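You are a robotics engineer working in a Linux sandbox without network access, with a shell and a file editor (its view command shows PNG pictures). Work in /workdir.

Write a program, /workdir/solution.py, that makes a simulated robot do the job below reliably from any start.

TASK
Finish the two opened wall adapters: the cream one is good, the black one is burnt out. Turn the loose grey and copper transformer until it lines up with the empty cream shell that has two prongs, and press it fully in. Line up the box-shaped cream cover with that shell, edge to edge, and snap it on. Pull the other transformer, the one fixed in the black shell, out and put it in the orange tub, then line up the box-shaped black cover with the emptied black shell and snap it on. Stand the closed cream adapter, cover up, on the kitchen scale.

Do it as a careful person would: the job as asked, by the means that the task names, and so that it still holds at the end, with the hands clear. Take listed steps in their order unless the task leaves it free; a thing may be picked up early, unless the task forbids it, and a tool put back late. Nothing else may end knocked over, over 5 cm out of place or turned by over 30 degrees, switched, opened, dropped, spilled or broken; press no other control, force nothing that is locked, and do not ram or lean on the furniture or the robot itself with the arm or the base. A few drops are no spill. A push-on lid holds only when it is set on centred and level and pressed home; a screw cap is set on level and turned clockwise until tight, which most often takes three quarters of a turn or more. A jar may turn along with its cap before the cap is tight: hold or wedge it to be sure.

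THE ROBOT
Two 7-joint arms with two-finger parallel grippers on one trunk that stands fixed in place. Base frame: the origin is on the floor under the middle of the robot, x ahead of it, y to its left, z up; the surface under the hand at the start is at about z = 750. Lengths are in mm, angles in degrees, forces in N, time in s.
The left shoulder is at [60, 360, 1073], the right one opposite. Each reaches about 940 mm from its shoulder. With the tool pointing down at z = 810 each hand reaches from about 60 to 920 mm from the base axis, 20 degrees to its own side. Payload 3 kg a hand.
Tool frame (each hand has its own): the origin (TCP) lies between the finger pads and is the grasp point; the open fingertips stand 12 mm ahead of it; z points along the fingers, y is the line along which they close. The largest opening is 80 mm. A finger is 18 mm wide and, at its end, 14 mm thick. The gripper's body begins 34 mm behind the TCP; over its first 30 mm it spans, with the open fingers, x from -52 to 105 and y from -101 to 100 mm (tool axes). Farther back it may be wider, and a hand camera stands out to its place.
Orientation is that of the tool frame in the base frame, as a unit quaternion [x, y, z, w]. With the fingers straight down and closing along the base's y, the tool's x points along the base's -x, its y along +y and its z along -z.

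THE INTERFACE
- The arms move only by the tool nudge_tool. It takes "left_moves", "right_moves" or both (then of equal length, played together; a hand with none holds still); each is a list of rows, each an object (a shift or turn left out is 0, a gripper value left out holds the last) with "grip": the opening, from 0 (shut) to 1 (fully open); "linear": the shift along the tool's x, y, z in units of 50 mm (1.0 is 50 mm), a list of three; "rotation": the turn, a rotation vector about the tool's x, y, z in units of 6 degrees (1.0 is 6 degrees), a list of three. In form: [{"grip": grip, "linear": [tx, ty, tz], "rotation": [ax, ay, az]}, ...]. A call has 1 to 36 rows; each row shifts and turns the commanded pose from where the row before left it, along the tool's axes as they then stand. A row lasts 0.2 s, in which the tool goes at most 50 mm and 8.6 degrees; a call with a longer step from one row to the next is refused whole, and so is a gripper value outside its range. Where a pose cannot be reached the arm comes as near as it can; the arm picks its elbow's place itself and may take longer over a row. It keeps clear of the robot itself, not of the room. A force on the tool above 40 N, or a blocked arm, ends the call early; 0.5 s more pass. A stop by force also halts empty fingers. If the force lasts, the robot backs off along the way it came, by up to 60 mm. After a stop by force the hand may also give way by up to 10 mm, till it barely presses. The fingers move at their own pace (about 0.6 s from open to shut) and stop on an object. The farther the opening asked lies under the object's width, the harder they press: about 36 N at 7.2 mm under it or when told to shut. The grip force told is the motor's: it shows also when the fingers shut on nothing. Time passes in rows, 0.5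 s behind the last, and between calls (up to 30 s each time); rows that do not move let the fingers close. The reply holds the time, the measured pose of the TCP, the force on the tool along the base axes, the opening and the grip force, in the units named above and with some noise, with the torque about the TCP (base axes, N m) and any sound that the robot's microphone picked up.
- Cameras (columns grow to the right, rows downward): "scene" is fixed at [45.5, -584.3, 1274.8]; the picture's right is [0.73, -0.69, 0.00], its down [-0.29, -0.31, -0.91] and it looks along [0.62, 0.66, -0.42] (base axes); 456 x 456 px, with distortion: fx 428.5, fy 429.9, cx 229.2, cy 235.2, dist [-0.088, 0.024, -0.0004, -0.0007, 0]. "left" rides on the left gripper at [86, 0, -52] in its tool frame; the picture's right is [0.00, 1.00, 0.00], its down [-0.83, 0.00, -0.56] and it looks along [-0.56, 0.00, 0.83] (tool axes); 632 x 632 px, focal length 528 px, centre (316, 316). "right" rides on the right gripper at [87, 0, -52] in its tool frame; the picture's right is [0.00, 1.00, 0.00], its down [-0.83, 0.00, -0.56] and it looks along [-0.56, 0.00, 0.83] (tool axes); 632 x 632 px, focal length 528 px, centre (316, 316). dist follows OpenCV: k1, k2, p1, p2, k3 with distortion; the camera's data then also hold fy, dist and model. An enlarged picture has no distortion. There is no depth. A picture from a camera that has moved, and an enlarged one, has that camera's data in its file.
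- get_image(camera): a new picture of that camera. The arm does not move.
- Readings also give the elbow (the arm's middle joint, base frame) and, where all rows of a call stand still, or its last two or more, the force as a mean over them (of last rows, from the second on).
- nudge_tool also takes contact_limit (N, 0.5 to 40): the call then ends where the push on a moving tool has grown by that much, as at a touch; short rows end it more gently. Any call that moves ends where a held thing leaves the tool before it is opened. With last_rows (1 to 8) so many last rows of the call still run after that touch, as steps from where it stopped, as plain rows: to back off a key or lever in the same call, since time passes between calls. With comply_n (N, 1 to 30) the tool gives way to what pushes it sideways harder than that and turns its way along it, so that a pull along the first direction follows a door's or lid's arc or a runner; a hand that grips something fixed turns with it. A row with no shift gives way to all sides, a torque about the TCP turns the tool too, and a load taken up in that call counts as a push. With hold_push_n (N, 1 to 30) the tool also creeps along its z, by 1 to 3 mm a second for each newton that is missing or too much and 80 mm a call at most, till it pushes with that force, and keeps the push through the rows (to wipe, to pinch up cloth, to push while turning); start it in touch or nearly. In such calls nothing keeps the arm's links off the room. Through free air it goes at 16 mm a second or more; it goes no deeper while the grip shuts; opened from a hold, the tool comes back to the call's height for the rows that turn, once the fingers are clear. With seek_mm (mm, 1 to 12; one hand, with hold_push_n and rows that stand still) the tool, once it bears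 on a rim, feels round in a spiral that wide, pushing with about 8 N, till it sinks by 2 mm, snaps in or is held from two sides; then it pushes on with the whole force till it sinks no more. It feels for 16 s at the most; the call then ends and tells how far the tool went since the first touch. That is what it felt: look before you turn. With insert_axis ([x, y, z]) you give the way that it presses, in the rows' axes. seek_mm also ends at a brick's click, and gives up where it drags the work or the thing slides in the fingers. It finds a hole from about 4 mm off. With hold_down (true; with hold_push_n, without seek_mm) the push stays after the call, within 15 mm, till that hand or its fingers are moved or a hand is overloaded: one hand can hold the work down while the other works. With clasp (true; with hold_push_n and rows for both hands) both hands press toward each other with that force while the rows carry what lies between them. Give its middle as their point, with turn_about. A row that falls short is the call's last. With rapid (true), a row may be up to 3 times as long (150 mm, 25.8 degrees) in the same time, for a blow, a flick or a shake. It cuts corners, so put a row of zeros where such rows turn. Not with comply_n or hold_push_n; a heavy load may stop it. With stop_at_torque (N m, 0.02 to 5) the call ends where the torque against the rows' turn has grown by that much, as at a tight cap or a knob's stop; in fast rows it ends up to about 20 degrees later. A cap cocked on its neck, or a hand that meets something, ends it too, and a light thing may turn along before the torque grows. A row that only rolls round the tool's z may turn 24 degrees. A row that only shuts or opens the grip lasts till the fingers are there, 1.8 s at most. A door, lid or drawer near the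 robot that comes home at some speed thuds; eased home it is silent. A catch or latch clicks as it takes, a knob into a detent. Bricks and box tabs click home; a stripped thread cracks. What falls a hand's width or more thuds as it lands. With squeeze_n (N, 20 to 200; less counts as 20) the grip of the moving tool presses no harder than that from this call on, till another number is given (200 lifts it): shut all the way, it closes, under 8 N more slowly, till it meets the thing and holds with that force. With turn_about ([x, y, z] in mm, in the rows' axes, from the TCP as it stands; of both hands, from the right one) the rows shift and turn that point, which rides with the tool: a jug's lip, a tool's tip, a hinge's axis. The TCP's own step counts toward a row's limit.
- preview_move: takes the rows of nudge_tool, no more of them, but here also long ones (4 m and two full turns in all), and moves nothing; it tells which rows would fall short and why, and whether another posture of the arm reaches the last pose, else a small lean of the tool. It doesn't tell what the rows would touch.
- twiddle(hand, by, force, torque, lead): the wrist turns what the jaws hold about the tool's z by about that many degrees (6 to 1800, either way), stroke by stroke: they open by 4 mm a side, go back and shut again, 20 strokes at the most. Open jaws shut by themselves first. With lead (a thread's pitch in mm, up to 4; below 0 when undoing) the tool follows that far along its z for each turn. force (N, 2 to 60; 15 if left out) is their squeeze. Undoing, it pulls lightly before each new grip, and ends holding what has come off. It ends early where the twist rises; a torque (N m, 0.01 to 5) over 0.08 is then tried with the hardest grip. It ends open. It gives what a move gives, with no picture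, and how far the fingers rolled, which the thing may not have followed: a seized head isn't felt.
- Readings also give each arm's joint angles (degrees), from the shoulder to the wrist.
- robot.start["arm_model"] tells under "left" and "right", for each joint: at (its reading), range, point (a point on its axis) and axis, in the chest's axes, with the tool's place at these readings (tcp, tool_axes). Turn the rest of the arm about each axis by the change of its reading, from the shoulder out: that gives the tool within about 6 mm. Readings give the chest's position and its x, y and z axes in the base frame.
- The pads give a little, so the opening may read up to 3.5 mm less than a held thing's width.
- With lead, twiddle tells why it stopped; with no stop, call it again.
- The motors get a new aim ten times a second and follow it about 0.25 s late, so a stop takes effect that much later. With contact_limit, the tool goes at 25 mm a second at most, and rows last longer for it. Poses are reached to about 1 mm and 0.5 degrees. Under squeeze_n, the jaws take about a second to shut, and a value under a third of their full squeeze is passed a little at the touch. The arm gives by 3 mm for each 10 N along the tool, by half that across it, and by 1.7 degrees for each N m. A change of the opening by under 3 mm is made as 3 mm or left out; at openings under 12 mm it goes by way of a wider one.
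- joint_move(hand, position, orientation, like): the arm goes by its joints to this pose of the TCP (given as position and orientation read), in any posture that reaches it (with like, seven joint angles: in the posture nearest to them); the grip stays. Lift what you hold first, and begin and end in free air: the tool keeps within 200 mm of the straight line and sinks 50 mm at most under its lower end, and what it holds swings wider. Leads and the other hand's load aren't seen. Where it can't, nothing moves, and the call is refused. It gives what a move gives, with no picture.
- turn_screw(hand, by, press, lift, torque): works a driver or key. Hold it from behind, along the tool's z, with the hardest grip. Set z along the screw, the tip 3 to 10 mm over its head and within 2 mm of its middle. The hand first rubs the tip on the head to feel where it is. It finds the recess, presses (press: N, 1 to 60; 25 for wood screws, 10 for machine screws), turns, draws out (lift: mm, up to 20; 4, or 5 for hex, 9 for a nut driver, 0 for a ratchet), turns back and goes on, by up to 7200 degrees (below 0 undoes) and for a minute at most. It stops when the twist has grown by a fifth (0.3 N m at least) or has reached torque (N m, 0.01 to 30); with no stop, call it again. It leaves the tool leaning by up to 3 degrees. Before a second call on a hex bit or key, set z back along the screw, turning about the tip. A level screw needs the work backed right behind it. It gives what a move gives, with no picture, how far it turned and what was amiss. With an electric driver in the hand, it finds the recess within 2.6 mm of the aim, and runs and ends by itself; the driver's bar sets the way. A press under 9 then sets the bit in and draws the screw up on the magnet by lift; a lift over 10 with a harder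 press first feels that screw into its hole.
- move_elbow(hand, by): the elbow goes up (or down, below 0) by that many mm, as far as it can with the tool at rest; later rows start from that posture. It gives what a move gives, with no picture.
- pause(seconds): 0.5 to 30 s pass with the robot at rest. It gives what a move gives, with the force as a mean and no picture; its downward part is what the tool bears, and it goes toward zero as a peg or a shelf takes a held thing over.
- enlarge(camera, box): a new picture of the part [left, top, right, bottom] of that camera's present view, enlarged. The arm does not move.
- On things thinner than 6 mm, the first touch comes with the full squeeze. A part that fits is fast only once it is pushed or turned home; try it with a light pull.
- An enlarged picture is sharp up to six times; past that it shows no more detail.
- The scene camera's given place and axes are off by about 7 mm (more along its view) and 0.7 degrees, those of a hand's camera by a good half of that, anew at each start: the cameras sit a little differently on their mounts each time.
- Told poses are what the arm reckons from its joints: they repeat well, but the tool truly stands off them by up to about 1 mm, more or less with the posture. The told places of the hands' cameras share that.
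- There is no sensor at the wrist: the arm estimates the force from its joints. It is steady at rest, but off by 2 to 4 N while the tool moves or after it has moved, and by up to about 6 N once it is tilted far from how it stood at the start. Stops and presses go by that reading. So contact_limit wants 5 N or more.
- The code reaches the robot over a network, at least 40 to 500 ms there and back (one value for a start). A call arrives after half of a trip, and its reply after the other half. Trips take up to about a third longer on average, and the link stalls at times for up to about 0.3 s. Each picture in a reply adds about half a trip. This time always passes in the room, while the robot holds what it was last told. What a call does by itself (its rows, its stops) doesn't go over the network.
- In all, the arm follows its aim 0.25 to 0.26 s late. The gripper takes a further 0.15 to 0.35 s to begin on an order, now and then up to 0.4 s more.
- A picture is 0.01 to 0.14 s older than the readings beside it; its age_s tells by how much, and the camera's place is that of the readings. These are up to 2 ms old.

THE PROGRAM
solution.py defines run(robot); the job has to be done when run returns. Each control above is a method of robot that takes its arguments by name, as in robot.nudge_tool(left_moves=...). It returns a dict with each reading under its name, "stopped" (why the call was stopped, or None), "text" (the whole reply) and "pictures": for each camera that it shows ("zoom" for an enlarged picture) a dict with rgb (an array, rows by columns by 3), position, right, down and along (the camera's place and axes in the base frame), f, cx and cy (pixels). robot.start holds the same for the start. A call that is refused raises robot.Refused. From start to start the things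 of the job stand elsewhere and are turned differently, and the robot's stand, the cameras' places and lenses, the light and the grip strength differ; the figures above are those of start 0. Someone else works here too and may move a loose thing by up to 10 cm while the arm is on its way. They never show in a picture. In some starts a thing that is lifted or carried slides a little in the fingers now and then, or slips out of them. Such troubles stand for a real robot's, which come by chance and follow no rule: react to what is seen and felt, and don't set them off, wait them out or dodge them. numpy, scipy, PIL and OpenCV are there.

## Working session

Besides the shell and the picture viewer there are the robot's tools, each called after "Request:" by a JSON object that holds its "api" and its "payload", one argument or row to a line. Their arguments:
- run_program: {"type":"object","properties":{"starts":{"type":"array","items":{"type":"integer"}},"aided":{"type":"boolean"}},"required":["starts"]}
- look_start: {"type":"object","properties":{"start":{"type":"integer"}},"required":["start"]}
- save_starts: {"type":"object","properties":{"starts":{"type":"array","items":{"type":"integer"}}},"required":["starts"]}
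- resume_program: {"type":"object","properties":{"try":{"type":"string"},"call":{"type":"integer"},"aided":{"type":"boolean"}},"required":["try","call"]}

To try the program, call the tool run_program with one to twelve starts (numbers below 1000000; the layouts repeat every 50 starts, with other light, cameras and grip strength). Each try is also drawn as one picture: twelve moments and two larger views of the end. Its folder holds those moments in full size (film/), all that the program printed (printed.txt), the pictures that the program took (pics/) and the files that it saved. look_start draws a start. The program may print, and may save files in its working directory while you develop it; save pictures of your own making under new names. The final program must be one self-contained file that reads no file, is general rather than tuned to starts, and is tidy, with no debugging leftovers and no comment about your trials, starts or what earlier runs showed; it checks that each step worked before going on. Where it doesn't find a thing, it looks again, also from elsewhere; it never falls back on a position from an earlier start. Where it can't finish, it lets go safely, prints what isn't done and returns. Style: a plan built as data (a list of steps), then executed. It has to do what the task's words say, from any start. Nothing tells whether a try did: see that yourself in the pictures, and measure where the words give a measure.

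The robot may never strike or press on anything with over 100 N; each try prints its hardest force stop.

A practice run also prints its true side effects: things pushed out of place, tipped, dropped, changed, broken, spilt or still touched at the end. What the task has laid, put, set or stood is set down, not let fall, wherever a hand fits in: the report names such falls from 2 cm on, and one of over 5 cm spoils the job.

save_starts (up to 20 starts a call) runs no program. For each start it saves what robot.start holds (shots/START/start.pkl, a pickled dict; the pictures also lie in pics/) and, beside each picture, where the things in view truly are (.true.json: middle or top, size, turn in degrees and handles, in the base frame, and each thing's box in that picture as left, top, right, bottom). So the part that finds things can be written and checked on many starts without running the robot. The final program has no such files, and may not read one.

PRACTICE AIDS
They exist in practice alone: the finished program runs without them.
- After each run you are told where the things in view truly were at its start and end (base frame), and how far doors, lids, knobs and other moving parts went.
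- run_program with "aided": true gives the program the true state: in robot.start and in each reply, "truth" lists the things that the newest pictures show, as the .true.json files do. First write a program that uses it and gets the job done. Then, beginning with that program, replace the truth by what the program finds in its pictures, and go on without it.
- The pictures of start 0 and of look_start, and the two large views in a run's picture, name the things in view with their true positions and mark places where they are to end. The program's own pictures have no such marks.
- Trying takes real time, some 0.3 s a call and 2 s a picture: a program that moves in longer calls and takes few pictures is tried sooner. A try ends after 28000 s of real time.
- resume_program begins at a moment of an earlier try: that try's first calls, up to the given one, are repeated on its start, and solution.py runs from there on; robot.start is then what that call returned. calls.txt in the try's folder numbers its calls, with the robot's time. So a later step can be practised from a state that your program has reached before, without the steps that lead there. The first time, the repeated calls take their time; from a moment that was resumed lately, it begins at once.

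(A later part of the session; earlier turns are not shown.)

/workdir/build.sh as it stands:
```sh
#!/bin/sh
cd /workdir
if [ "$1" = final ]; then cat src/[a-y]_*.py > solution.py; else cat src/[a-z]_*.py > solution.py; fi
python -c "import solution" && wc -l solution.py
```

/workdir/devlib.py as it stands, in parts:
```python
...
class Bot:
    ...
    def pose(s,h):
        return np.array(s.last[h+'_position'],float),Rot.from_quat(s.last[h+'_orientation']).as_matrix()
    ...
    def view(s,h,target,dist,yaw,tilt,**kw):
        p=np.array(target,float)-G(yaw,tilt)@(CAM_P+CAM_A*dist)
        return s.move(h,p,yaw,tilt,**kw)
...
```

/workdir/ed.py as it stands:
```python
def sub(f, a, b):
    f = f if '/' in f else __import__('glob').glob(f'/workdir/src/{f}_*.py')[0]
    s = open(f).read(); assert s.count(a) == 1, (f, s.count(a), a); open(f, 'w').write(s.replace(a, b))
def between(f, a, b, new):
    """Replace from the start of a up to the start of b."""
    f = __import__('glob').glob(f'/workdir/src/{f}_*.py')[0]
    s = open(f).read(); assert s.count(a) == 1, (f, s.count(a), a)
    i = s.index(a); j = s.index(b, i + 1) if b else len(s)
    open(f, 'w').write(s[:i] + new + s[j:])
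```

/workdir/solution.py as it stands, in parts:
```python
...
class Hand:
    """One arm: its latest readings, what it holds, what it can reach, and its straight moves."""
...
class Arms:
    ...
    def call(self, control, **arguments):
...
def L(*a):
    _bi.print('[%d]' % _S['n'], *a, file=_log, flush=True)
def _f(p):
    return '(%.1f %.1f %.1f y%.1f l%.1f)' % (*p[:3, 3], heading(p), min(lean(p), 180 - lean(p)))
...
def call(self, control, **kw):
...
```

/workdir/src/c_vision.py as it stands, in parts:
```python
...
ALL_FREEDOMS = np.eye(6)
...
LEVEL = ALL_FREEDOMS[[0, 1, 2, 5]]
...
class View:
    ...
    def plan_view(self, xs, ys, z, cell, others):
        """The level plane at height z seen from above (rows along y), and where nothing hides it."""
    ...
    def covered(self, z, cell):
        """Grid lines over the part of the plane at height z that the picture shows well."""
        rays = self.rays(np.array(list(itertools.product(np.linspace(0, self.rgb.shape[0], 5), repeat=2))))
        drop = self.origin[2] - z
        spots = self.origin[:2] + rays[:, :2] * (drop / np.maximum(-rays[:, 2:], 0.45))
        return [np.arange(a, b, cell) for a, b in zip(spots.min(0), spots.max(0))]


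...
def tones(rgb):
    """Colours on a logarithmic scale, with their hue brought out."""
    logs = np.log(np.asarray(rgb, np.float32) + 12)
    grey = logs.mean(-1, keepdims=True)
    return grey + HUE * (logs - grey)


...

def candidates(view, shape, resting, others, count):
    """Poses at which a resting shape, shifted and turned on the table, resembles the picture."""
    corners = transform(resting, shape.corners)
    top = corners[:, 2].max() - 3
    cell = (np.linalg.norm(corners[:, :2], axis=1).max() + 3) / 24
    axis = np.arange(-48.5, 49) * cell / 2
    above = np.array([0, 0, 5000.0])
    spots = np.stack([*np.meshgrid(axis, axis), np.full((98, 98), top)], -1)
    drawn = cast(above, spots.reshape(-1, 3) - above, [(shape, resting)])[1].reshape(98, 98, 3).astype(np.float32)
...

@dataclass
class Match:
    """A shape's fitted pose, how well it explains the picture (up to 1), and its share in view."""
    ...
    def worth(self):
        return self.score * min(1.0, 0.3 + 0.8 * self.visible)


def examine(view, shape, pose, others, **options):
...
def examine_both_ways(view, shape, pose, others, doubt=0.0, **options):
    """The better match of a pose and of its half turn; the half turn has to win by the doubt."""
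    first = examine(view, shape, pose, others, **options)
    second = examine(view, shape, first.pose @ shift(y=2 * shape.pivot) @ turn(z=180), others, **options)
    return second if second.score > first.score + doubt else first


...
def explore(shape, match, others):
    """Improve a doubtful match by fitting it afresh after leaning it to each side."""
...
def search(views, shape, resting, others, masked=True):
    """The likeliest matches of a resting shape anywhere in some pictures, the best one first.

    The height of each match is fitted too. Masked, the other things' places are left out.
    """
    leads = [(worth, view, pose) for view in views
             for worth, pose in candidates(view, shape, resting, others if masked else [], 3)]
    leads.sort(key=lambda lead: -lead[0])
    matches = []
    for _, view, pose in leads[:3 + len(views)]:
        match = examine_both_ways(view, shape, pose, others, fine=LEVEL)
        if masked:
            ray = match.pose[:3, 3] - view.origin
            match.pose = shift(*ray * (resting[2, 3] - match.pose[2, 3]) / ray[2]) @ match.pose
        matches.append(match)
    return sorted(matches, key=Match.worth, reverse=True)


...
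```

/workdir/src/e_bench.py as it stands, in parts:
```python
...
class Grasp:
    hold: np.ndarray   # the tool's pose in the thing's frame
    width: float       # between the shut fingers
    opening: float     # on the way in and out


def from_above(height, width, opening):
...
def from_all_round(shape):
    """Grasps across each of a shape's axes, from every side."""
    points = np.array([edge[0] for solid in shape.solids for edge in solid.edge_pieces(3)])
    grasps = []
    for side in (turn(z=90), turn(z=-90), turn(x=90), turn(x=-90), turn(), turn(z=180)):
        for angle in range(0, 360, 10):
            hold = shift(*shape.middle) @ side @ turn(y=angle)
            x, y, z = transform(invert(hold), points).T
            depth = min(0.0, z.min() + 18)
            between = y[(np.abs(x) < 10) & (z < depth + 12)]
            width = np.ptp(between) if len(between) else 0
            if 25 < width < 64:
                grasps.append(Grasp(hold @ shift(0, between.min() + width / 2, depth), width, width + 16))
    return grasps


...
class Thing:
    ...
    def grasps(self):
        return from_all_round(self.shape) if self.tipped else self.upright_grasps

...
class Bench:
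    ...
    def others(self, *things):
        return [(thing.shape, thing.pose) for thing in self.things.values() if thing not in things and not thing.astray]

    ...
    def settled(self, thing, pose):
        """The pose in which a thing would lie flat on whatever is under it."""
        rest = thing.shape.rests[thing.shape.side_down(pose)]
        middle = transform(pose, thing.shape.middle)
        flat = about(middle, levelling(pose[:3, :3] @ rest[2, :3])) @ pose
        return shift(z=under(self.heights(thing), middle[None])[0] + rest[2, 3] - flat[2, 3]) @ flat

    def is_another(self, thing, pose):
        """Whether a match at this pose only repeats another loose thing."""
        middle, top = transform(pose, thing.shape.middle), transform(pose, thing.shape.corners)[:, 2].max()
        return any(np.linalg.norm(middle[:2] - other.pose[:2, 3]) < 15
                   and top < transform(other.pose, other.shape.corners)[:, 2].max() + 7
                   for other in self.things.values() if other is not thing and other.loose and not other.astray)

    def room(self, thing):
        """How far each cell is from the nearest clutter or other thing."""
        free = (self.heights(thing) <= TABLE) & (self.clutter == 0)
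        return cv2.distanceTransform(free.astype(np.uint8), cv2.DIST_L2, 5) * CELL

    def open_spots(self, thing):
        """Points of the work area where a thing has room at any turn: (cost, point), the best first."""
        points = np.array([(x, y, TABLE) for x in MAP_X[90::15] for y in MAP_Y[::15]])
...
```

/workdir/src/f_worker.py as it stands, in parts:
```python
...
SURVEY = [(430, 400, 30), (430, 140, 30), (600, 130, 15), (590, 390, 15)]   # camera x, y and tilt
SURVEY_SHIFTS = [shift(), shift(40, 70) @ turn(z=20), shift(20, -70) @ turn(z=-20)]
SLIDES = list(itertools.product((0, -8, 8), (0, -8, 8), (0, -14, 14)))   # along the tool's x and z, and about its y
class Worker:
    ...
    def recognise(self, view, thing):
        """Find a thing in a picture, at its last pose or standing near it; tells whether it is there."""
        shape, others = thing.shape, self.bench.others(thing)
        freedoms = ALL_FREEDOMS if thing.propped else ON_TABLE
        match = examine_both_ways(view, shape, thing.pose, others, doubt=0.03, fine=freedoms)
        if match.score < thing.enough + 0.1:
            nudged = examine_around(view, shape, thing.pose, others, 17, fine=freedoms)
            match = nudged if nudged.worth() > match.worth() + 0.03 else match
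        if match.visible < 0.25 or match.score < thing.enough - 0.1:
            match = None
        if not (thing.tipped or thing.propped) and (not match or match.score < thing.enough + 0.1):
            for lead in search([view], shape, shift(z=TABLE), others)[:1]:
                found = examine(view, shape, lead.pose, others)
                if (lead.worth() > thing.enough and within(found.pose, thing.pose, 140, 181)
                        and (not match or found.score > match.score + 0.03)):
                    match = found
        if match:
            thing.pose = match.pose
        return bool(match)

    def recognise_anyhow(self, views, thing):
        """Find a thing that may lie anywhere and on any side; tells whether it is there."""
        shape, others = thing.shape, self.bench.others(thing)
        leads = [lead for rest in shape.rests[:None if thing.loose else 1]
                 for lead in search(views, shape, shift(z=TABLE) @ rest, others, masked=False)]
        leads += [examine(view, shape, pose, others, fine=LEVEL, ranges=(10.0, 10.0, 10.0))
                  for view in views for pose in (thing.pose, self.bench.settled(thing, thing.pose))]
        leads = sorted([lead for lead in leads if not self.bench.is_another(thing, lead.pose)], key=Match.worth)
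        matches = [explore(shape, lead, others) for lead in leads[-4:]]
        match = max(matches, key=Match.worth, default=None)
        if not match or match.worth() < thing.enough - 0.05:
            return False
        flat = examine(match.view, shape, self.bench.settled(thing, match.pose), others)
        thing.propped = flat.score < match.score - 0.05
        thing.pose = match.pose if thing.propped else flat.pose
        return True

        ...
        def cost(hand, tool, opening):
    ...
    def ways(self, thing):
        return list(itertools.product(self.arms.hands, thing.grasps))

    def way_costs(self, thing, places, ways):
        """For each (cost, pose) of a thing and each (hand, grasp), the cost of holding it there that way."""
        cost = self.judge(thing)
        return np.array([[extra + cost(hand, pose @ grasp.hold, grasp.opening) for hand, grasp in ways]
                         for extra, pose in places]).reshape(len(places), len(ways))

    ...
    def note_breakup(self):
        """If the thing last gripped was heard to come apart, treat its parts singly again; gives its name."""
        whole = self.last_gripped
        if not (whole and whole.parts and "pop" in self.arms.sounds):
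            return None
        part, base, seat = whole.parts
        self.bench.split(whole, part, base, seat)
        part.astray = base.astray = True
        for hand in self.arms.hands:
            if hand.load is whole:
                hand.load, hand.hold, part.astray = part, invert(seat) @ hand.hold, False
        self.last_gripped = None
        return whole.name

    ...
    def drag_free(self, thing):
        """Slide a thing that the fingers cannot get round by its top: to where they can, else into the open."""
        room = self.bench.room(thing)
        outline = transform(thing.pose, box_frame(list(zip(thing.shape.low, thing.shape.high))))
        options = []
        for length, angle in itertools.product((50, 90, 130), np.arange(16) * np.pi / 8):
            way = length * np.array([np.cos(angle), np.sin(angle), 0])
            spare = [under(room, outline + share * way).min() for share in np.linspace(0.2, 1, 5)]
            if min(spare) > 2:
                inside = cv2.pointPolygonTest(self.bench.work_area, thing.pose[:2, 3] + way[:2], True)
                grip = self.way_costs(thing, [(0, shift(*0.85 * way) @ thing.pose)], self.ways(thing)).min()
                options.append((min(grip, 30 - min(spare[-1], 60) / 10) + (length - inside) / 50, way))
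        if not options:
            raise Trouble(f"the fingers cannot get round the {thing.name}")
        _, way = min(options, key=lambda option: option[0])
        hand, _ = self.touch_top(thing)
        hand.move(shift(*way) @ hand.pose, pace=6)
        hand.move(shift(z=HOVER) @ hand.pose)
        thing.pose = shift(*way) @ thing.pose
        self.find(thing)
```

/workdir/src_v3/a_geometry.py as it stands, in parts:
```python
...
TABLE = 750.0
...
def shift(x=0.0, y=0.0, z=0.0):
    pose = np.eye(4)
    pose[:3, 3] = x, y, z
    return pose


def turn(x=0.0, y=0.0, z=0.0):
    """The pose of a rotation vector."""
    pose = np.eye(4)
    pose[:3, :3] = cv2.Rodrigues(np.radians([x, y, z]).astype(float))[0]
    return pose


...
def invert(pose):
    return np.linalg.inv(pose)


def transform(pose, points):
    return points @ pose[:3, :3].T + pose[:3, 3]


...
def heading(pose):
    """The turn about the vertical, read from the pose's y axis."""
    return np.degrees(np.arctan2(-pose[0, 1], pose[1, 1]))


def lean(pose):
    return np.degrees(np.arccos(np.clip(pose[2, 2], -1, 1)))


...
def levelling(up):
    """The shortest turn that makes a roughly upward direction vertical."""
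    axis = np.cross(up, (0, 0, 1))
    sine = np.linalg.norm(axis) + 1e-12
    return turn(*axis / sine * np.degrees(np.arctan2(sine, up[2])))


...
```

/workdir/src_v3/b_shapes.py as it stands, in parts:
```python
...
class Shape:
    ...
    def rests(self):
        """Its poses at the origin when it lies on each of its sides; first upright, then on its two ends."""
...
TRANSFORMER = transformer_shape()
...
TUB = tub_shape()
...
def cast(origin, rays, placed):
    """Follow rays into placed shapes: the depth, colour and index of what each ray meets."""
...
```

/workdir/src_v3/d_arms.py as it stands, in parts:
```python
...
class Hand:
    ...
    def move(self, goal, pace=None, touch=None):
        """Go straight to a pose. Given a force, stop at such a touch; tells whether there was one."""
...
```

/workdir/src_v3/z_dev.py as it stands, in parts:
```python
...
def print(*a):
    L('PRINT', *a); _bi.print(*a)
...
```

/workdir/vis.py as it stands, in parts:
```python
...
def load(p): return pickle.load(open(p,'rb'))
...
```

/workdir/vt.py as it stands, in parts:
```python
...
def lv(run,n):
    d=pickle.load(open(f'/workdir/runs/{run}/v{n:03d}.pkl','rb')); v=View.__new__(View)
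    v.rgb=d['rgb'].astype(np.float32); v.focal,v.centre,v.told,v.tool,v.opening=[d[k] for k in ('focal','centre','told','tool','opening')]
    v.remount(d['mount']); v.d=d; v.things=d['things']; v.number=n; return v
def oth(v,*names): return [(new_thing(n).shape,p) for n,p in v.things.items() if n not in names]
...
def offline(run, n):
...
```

View /workdir/my/m.png

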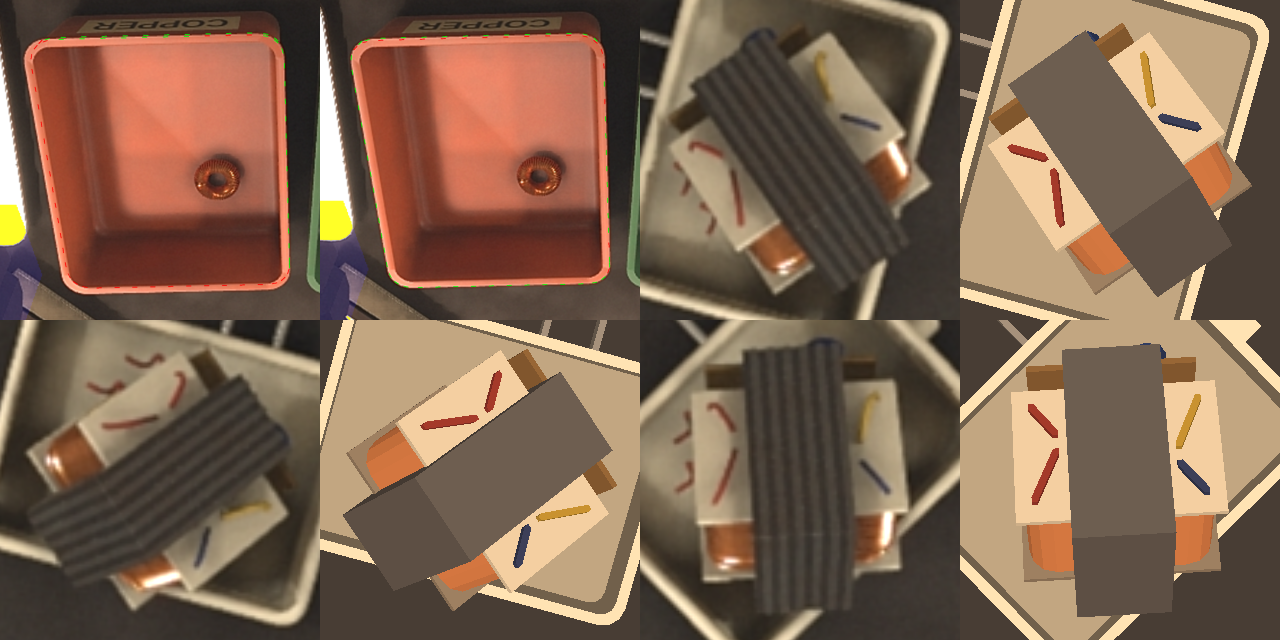

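```bash
cd /workdir && python - <<'E'
from ed import *
between('c','def candidates(','@dataclass\nclass Match','''def patterns(shape, pose, cell):
    """A placed shape seen from above, at every tenth degree of turn: the turn, its tones and its silhouette."""
    axis, above = np.arange(-48.5, 49) * cell / 2, np.array([0, 0, 5000.0])
    spots = np.stack([*np.meshgrid(axis, axis), np.full((98, 98), pose[2, 3])], -1)
    _, colour, owner = cast(above, spots.reshape(-1, 3) - above, [(shape, pose)])
    drawn = np.column_stack([colour, owner == 0]).reshape(98, 98, 4).astype(np.float32)
    drawn = cv2.GaussianBlur(cv2.resize(drawn, (49, 49), interpolation=cv2.INTER_AREA), (0, 0), 0.6)
    for yaw in range(0, 360, 10):
        turned = cv2.warpAffine(drawn, cv2.getRotationMatrix2D((24, 24), -yaw, 1), (49, 49),
                                borderMode=cv2.BORDER_REPLICATE)
        yield yaw, tones(turned[..., :3]), turned[..., 3]


def spread(shown, weights):
    """How much an image varies under a window around each pixel."""
    window = weights / weights.sum()
    variance = cv2.filter2D((shown * shown).sum(2), -1, window) - (cv2.filter2D(shown, -1, window) ** 2).sum(2)
    return np.sqrt((variance + 0.02) * weights.sum())


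def correlation(shown, pattern, weights):
    """How an image varies along with a pattern under a window around each pixel."""
    pattern = pattern - np.average(pattern.reshape(-1, 3), 0, weights.ravel()).astype(np.float32)
    pattern = pattern * weights[..., None] / np.sqrt(((pattern ** 2).sum(2) * weights).sum())
    return cv2.matchTemplate(cv2.copyMakeBorder(shown, 24, 24, 24, 24, cv2.BORDER_REFLECT_101), pattern, cv2.TM_CCORR)


def summits(scores, count):
    """The best places in a stack of score maps that lie apart from each other: score, layer, row and column."""
    best, layer = np.max(scores, 0), np.argmax(scores, 0)
    for _ in range(count):
        row, column = np.unravel_index(best.argmax(), best.shape)
        if best[row, column] < 0.25:
            return
        yield best[row, column], layer[row, column], row, column
        cv2.circle(best, (int(column), int(row)), 14, 0, -1)


def candidates(view, shape, resting, others):
    """Poses at which a resting shape, shifted and turned on the table, resembles the picture."""
    corners = transform(resting, shape.corners)
    top = corners[:, 2].max() - 3
    cell = (np.linalg.norm(corners[:, :2], axis=1).max() + 3) / 24
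    xs, ys = view.covered(top, cell)
    shown, seen = view.plan_view(xs, ys, top, cell, others)
    if seen.sum() < 400:
        return []
    shown = tones(np.where(seen[..., None], shown, np.percentile(shown[seen], 35, axis=0)))
    disc = (np.hypot(*np.mgrid[-24:25, -24:25]) <= 24).astype(np.float32)
    scores = np.array([correlation(shown, pattern, disc) for _, pattern, _ in patterns(shape, resting, cell)])
    return [(score, shift(xs[column], ys[row]) @ turn(z=10 * layer) @ resting)
            for score, layer, row, column in summits(scores * seen / spread(shown, disc), 3)]


def leaning_candidates(view, shape, near):
    """Poses near a point at which a shape resembles the picture, at any lean and on any background."""
    cell, height = (np.linalg.norm(shape.corners - shape.middle, axis=1).max() + 3) / 24, TABLE + 35
    xs, ys = (np.arange(middle - 110, middle + 110, cell) for middle in near[:2])
    shown, seen = view.plan_view(xs, ys, height, cell, [])
    shown, leads = tones(shown), []
    for up in set(itertools.product((-1, 0, 1), repeat=3)) - {(0, 0, 0)}:
        leaning = (turn(x=180) if up == (0, 0, -1) else levelling(up)) @ shift(*-shape.middle)
        scores = [correlation(shown, pattern, own) * seen / spread(shown, own)
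                  for _, pattern, own in patterns(shape, leaning, cell)]
        for score, layer, row, column in summits(scores, 2):
            spot = np.array([xs[column], ys[row], height])
            leads.append((score, shift(*spot) @ levelling(view.origin - spot).T @ turn(z=10 * layer) @ leaning))
    return [pose for _, pose in sorted(leads, key=lambda lead: -lead[0])[:16]]


''')
sub('c','candidates(view, shape, resting, others if masked else [], 3)]','candidates(view, shape, resting, others if masked else [])]')
E
cat > t27.py <<'E'
from vt import *
for n in (25,26,29,30,37,38):
    v=lv('033_start35',n); v.things['cream shell']=lv('033_start35',37).things['cream shell']; others=oth(v,'loose transformer')
    t=time.time(); L=leaning_candidates(v,TRANSFORMER,v.things['loose transformer'][:3,3]); t1=time.time()
    ms=[examine_both_ways(v,TRANSFORMER,p,others,fine=ALL_FREEDOMS,ranges=(6,6,10)) for p in L]; t2=time.time()
    best=[explore(TRANSFORMER,m,others) for m in sorted(ms,key=Match.worth)[-4:]]
    m=max(best,key=Match.worth)
    print(n,[round(float(x.score),2) for x in ms],[round(float(x.score),2) for x in best],transform(m.pose,TRANSFORMER.middle).round(),round(lean(m.pose)),round(heading(m.pose)),'%.1f %.1f %.1f'%(t1-t,t2-t1,time.time()-t2))
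    if n==25: print([(transform(p,TRANSFORMER.middle).round().tolist(),round(lean(p))) for p in L])
E
python t27.py
```

```text
25 [0.68, 0.51, 0.58, 0.54, 0.23, 0.25, 0.24, 0.2, 0.25, 0.18, 0.21, 0.41, 0.26, 0.26, 0.67, 0.24] [0.57, 0.58, 0.67, 0.68] [ 504. -237.  782.] 135 140 9.5 1.3 2.1
[([504.0, -236.0, 785.0], 135), ([505.0, -235.0, 785.0], 46), ([500.0, -239.0, 785.0], 179), ([500.0, -241.0, 785.0], 1), ([431.0, -324.0, 785.0], 73), ([431.0, -275.0, 785.0], 58), ([433.0, -273.0, 785.0], 122), ([433.0, -290.0, 785.0], 68), ([431.0, -324.0, 785.0], 107), ([433.0, -345.0, 785.0], 50), ([433.0, -309.0, 785.0], 126), ([478.0, -251.0, 785.0], 175), ([433.0, -288.0, 785.0], 112), ([426.0, -256.0, 785.0], 91), ([507.0, -233.0, 785.0], 134), ([426.0, -260.0, 785.0], 97)]
26 [0.56, 0.6, 0.55, 0.35, 0.51, 0.34, 0.22, 0.31, 0.28, 0.26, 0.25, 0.06, 0.22, 0.29, 0.21, 0.28] [0.54, 0.59, 0.56, 0.6] [ 504. -236.  782.] 134 137 9.8 1.3 2.6
29 [0.6, 0.57, 0.65, 0.6, 0.07, 0.05, 0.24, 0.18, 0.2, 0.31, 0.23, 0.21, 0.21, 0.24, 0.18, 0.29] [0.72, 0.6, 0.72, 0.65] [ 505. -236.  780.] 31 138 9.8 1.3 2.9
30 [0.53, 0.6, 0.32, 0.56, 0.53, 0.32, 0.36, 0.23, 0.19, 0.29, 0.27, 0.27, 0.14, 0.26, 0.24, 0.15] [0.53, 0.57, 0.56, 0.6] [ 504. -236.  783.] 136 136 9.2 1.2 1.9
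37 [0.63, 0.55, 0.61, 0.59, 0.07, 0.23, 0.06, 0.22, 0.2, 0.2, 0.2, 0.23, 0.23, 0.33, 0.28, 0.23] [0.71, 0.7, 0.64, 0.63] [ 504. -236.  780.] 31 138 8.6 0.9 2.1
38 [0.55, 0.52, 0.3, 0.57, 0.38, 0.55, 0.33, 0.22, 0.22, 0.34, 0.23, 0.29, 0.27, 0.17, 0.23, 0.22] [0.59, 0.55, 0.59, 0.57] [ 504. -237.  783.] 136 137 6.8 0.9 1.6
```

```bash
cd /workdir && python - <<'E'
from ed import *
sub('c','''    shown, leads = tones(shown), []
''','''    if seen.mean() < 0.3:
        return []
    shown, leads = tones(shown), []
''')
sub('c','''        match = examine_both_ways(view, shape, pose, others, fine=LEVEL)
        if masked:
            ray = match.pose[:3, 3] - view.origin
            match.pose''','''        match = examine_both_ways(view, shape, pose, others, fine=LEVEL)
        ray = match.pose[:3, 3] - view.origin
        if 0.45 < match.worth() < 0.8:
            match = max(match, *(examine(view, shape, shift(*share * ray) @ match.pose, others, fine=LEVEL)
                                 for share in (-0.025, 0.025)), key=Match.worth)
        if masked:
            match.pose''')
sub('f','SURVEY_SHIFTS = [shift(), shift(40, 70) @ turn(z=20), shift(20, -70) @ turn(z=-20)]','SURVEY_SHIFTS = [shift(), shift(-30, 70) @ turn(z=-15), shift(-30, -70) @ turn(z=15)]')
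between('f','''        shape, others = thing.shape, self.bench.others(thing)
        leads = [lead for rest''','''        flat = examine(match.view''','''        shape, others = thing.shape, self.bench.others(thing)

        def best_of(leads):
            leads = sorted([lead for lead in leads if not self.bench.is_another(thing, lead.pose)], key=Match.worth)
            matches = [explore(shape, lead, others) for lead in leads[-5:]]
            return max([match for match in matches if not self.bench.is_another(thing, match.pose)],
                       key=Match.worth, default=Match(None, thing.pose))

        match = best_of([lead for rest in shape.rests[:None if thing.loose else 1]
                         for lead in search(views, shape, shift(z=TABLE) @ rest, others, masked=False)]
                        + [examine(view, shape, pose, others, fine=LEVEL, ranges=(10, 10, 10))
                           for view in views for pose in (thing.pose, self.bench.settled(thing, thing.pose))])
        if thing.loose and match.worth() < thing.enough + 0.12:
            match = max(match, best_of(examine_both_ways(view, shape, pose, others, fine=ALL_FREEDOMS)
                                       for view in views for pose in leaning_candidates(view, shape, thing.pose[:2, 3])),
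                        key=Match.worth)
        if match.worth() < thing.enough - 0.05:
            return False
''')
sub('c','for middle in near[:2])','for middle in near)')
between('e','    def is_another(self','    def room(self','''    def is_another(self, thing, pose):
        """Whether a match at this pose only repeats another loose thing, or lies inside one."""
        middle, top = transform(pose, thing.shape.middle)[:2], transform(pose, thing.shape.corners)[:, 2].max()
        underside = cast(np.array([*middle, 0]), np.array([[0, 0, 1.0]]), [(thing.shape, pose)])[0][0]
        for other in self.things.values():
            if other is not thing and other.loose and not other.astray:
                placed = [(other.shape, other.pose)]
                surface = 2000 - cast(np.array([*middle, 2000]), np.array([[0, 0, -1.0]]), placed)[0][0]
                if underside < surface - 15 or (np.linalg.norm(middle - other.pose[:2, 3]) < 15
                                                and top < transform(other.pose, other.shape.corners)[:, 2].max() + 7):
                    return True
        return False

''')
sub('f','''        part.astray = base.astray = True
''','''        part.astray, base.astray = True, base.pose[2, 3] > TABLE + 5
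''')
sub('f','''        hand.move(shift(*way) @ hand.pose, pace=6)
''','''        pressing = shift(z=-2.5) @ hand.pose
        hand.move(pressing)
        hand.move(shift(*way) @ pressing, pace=6)
''')
# shallow grasps
between('e','''        for angle in range(0, 360, 10):''','''    return grasps''','''        for angle, deepest in itertools.product(range(0, 360, 10), (18, 4)):
            hold = shift(*shape.middle) @ side @ turn(y=angle)
            x, y, z = transform(invert(hold), points).T
            depth = min(0.0, z.min() + deepest)
            between = y[(np.abs(x) < 10) & (z < depth + 12)]
            width = np.ptp(between) if len(between) else 0
            if 25 < width < 64:
                grasps.append(Grasp(hold @ shift(0, between.min() + width / 2, depth), width, width + 16, 6 / deepest))
''')
sub('e','''    opening: float     # on the way in and out
''','''    opening: float     # on the way in and out
    risk: float = 0.0  # a cost, for a grasp that takes in little of the thing
''')
sub('f','''[[extra + cost(hand, pose @ grasp.hold, grasp.opening) for hand, grasp in ways]
                         for extra, pose in places])''','''[[extra + grasp.risk + cost(hand, pose @ grasp.hold, grasp.opening) for hand, grasp in ways]
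                         for extra, pose in places])''')
E
cat > t28.py <<'E'
from vt import *
v=lv('033_start31',8); print([(round(float(m.worth()),2),m.pose[:3,3].round()) for m in search([v],TUB,shift(z=TABLE),[])])
for ns in ((25,26),(29,30),(47,)):
    w=offline('033_start35',ns[0]); w.bench.things['cream shell'].pose=lv('033_start35',37).things['cream shell']; th=w.bench.things['loose transformer']; th.astray=True
    t=time.time(); ok=w.recognise_anyhow([lv('033_start35',n) for n in ns],th)
    print(ns,ok,transform(th.pose,TRANSFORMER.middle).round(),round(lean(th.pose)),round(heading(th.pose)),th.propped,round(time.time()-t))
    if ok:
        t=time.time(); ways=w.ways(th); c=w.way_costs(th,[(0,th.pose)],ways)[0]; print(len(ways),(c<np.inf).sum(),np.sort(c)[:5].round(1),round(time.time()-t,1))
E
python t28.py
```

```text
[(0.84, array([833., 307., 750.])), (0.24, array([765., 307., 750.])), (0.17, array([910., 307., 750.]))]
(25, 26) True [ 504. -237.  782.] 135 140 True 29
864 34 [0.4 0.4 0.9 0.9 1.6] 0.1
(29, 30) True [ 505. -236.  781.] 31 138 True 31
864 44 [0.3 0.5 0.6 1.2 1.5] 0.1
(47,) False [598.  64. 778.] 92 157 False 19
```

```bash
cd /workdir && cat > faults.py <<'E'

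# ---- practice only: let go of a carried thing now and then, to exercise the recovery
import random as _rnd
_command = Hand.command; _F = dict(n=0, last=-99)
def command(self, rows, **options):
    if (self.load and not self.arms.other(self).load and 'linear' in rows[0] and not options and len(rows) >= 2 and _F['n'] < 3
            and self.load.pose[2, 3] > TABLE + 28 and _S['n'] - _F['last'] > 40 and _rnd.random() < 0.2):
        _F['n'] += 1; _F['last'] = _S['n']
        k = max(1, int(len(rows) * (_rnd.uniform(0.8, 1.05) if _rnd.random() < 0.6 else _rnd.random())))
        _command(self, rows[:k])
        L('PRINT FAULT', self.load and self.load.name, _f(self.load.pose)); _bi.print('FAULT', self.load.name, _f(self.load.pose))
        self.arms.call('nudge_tool', **{f'{self.name}_moves': [{'grip': min(1, (self.opening + 6) / 80)}]})
        self.arms.call('nudge_tool', **{f'{self.name}_moves': [{'grip': 0}]})
        return _command(self, [{'grip': 0}])
    return _command(self, rows, **options)
Hand.command = command
E
./build.sh && cat faults.py >> solution.py && python -c "import solution"
```

```text
1851 solution.py
```

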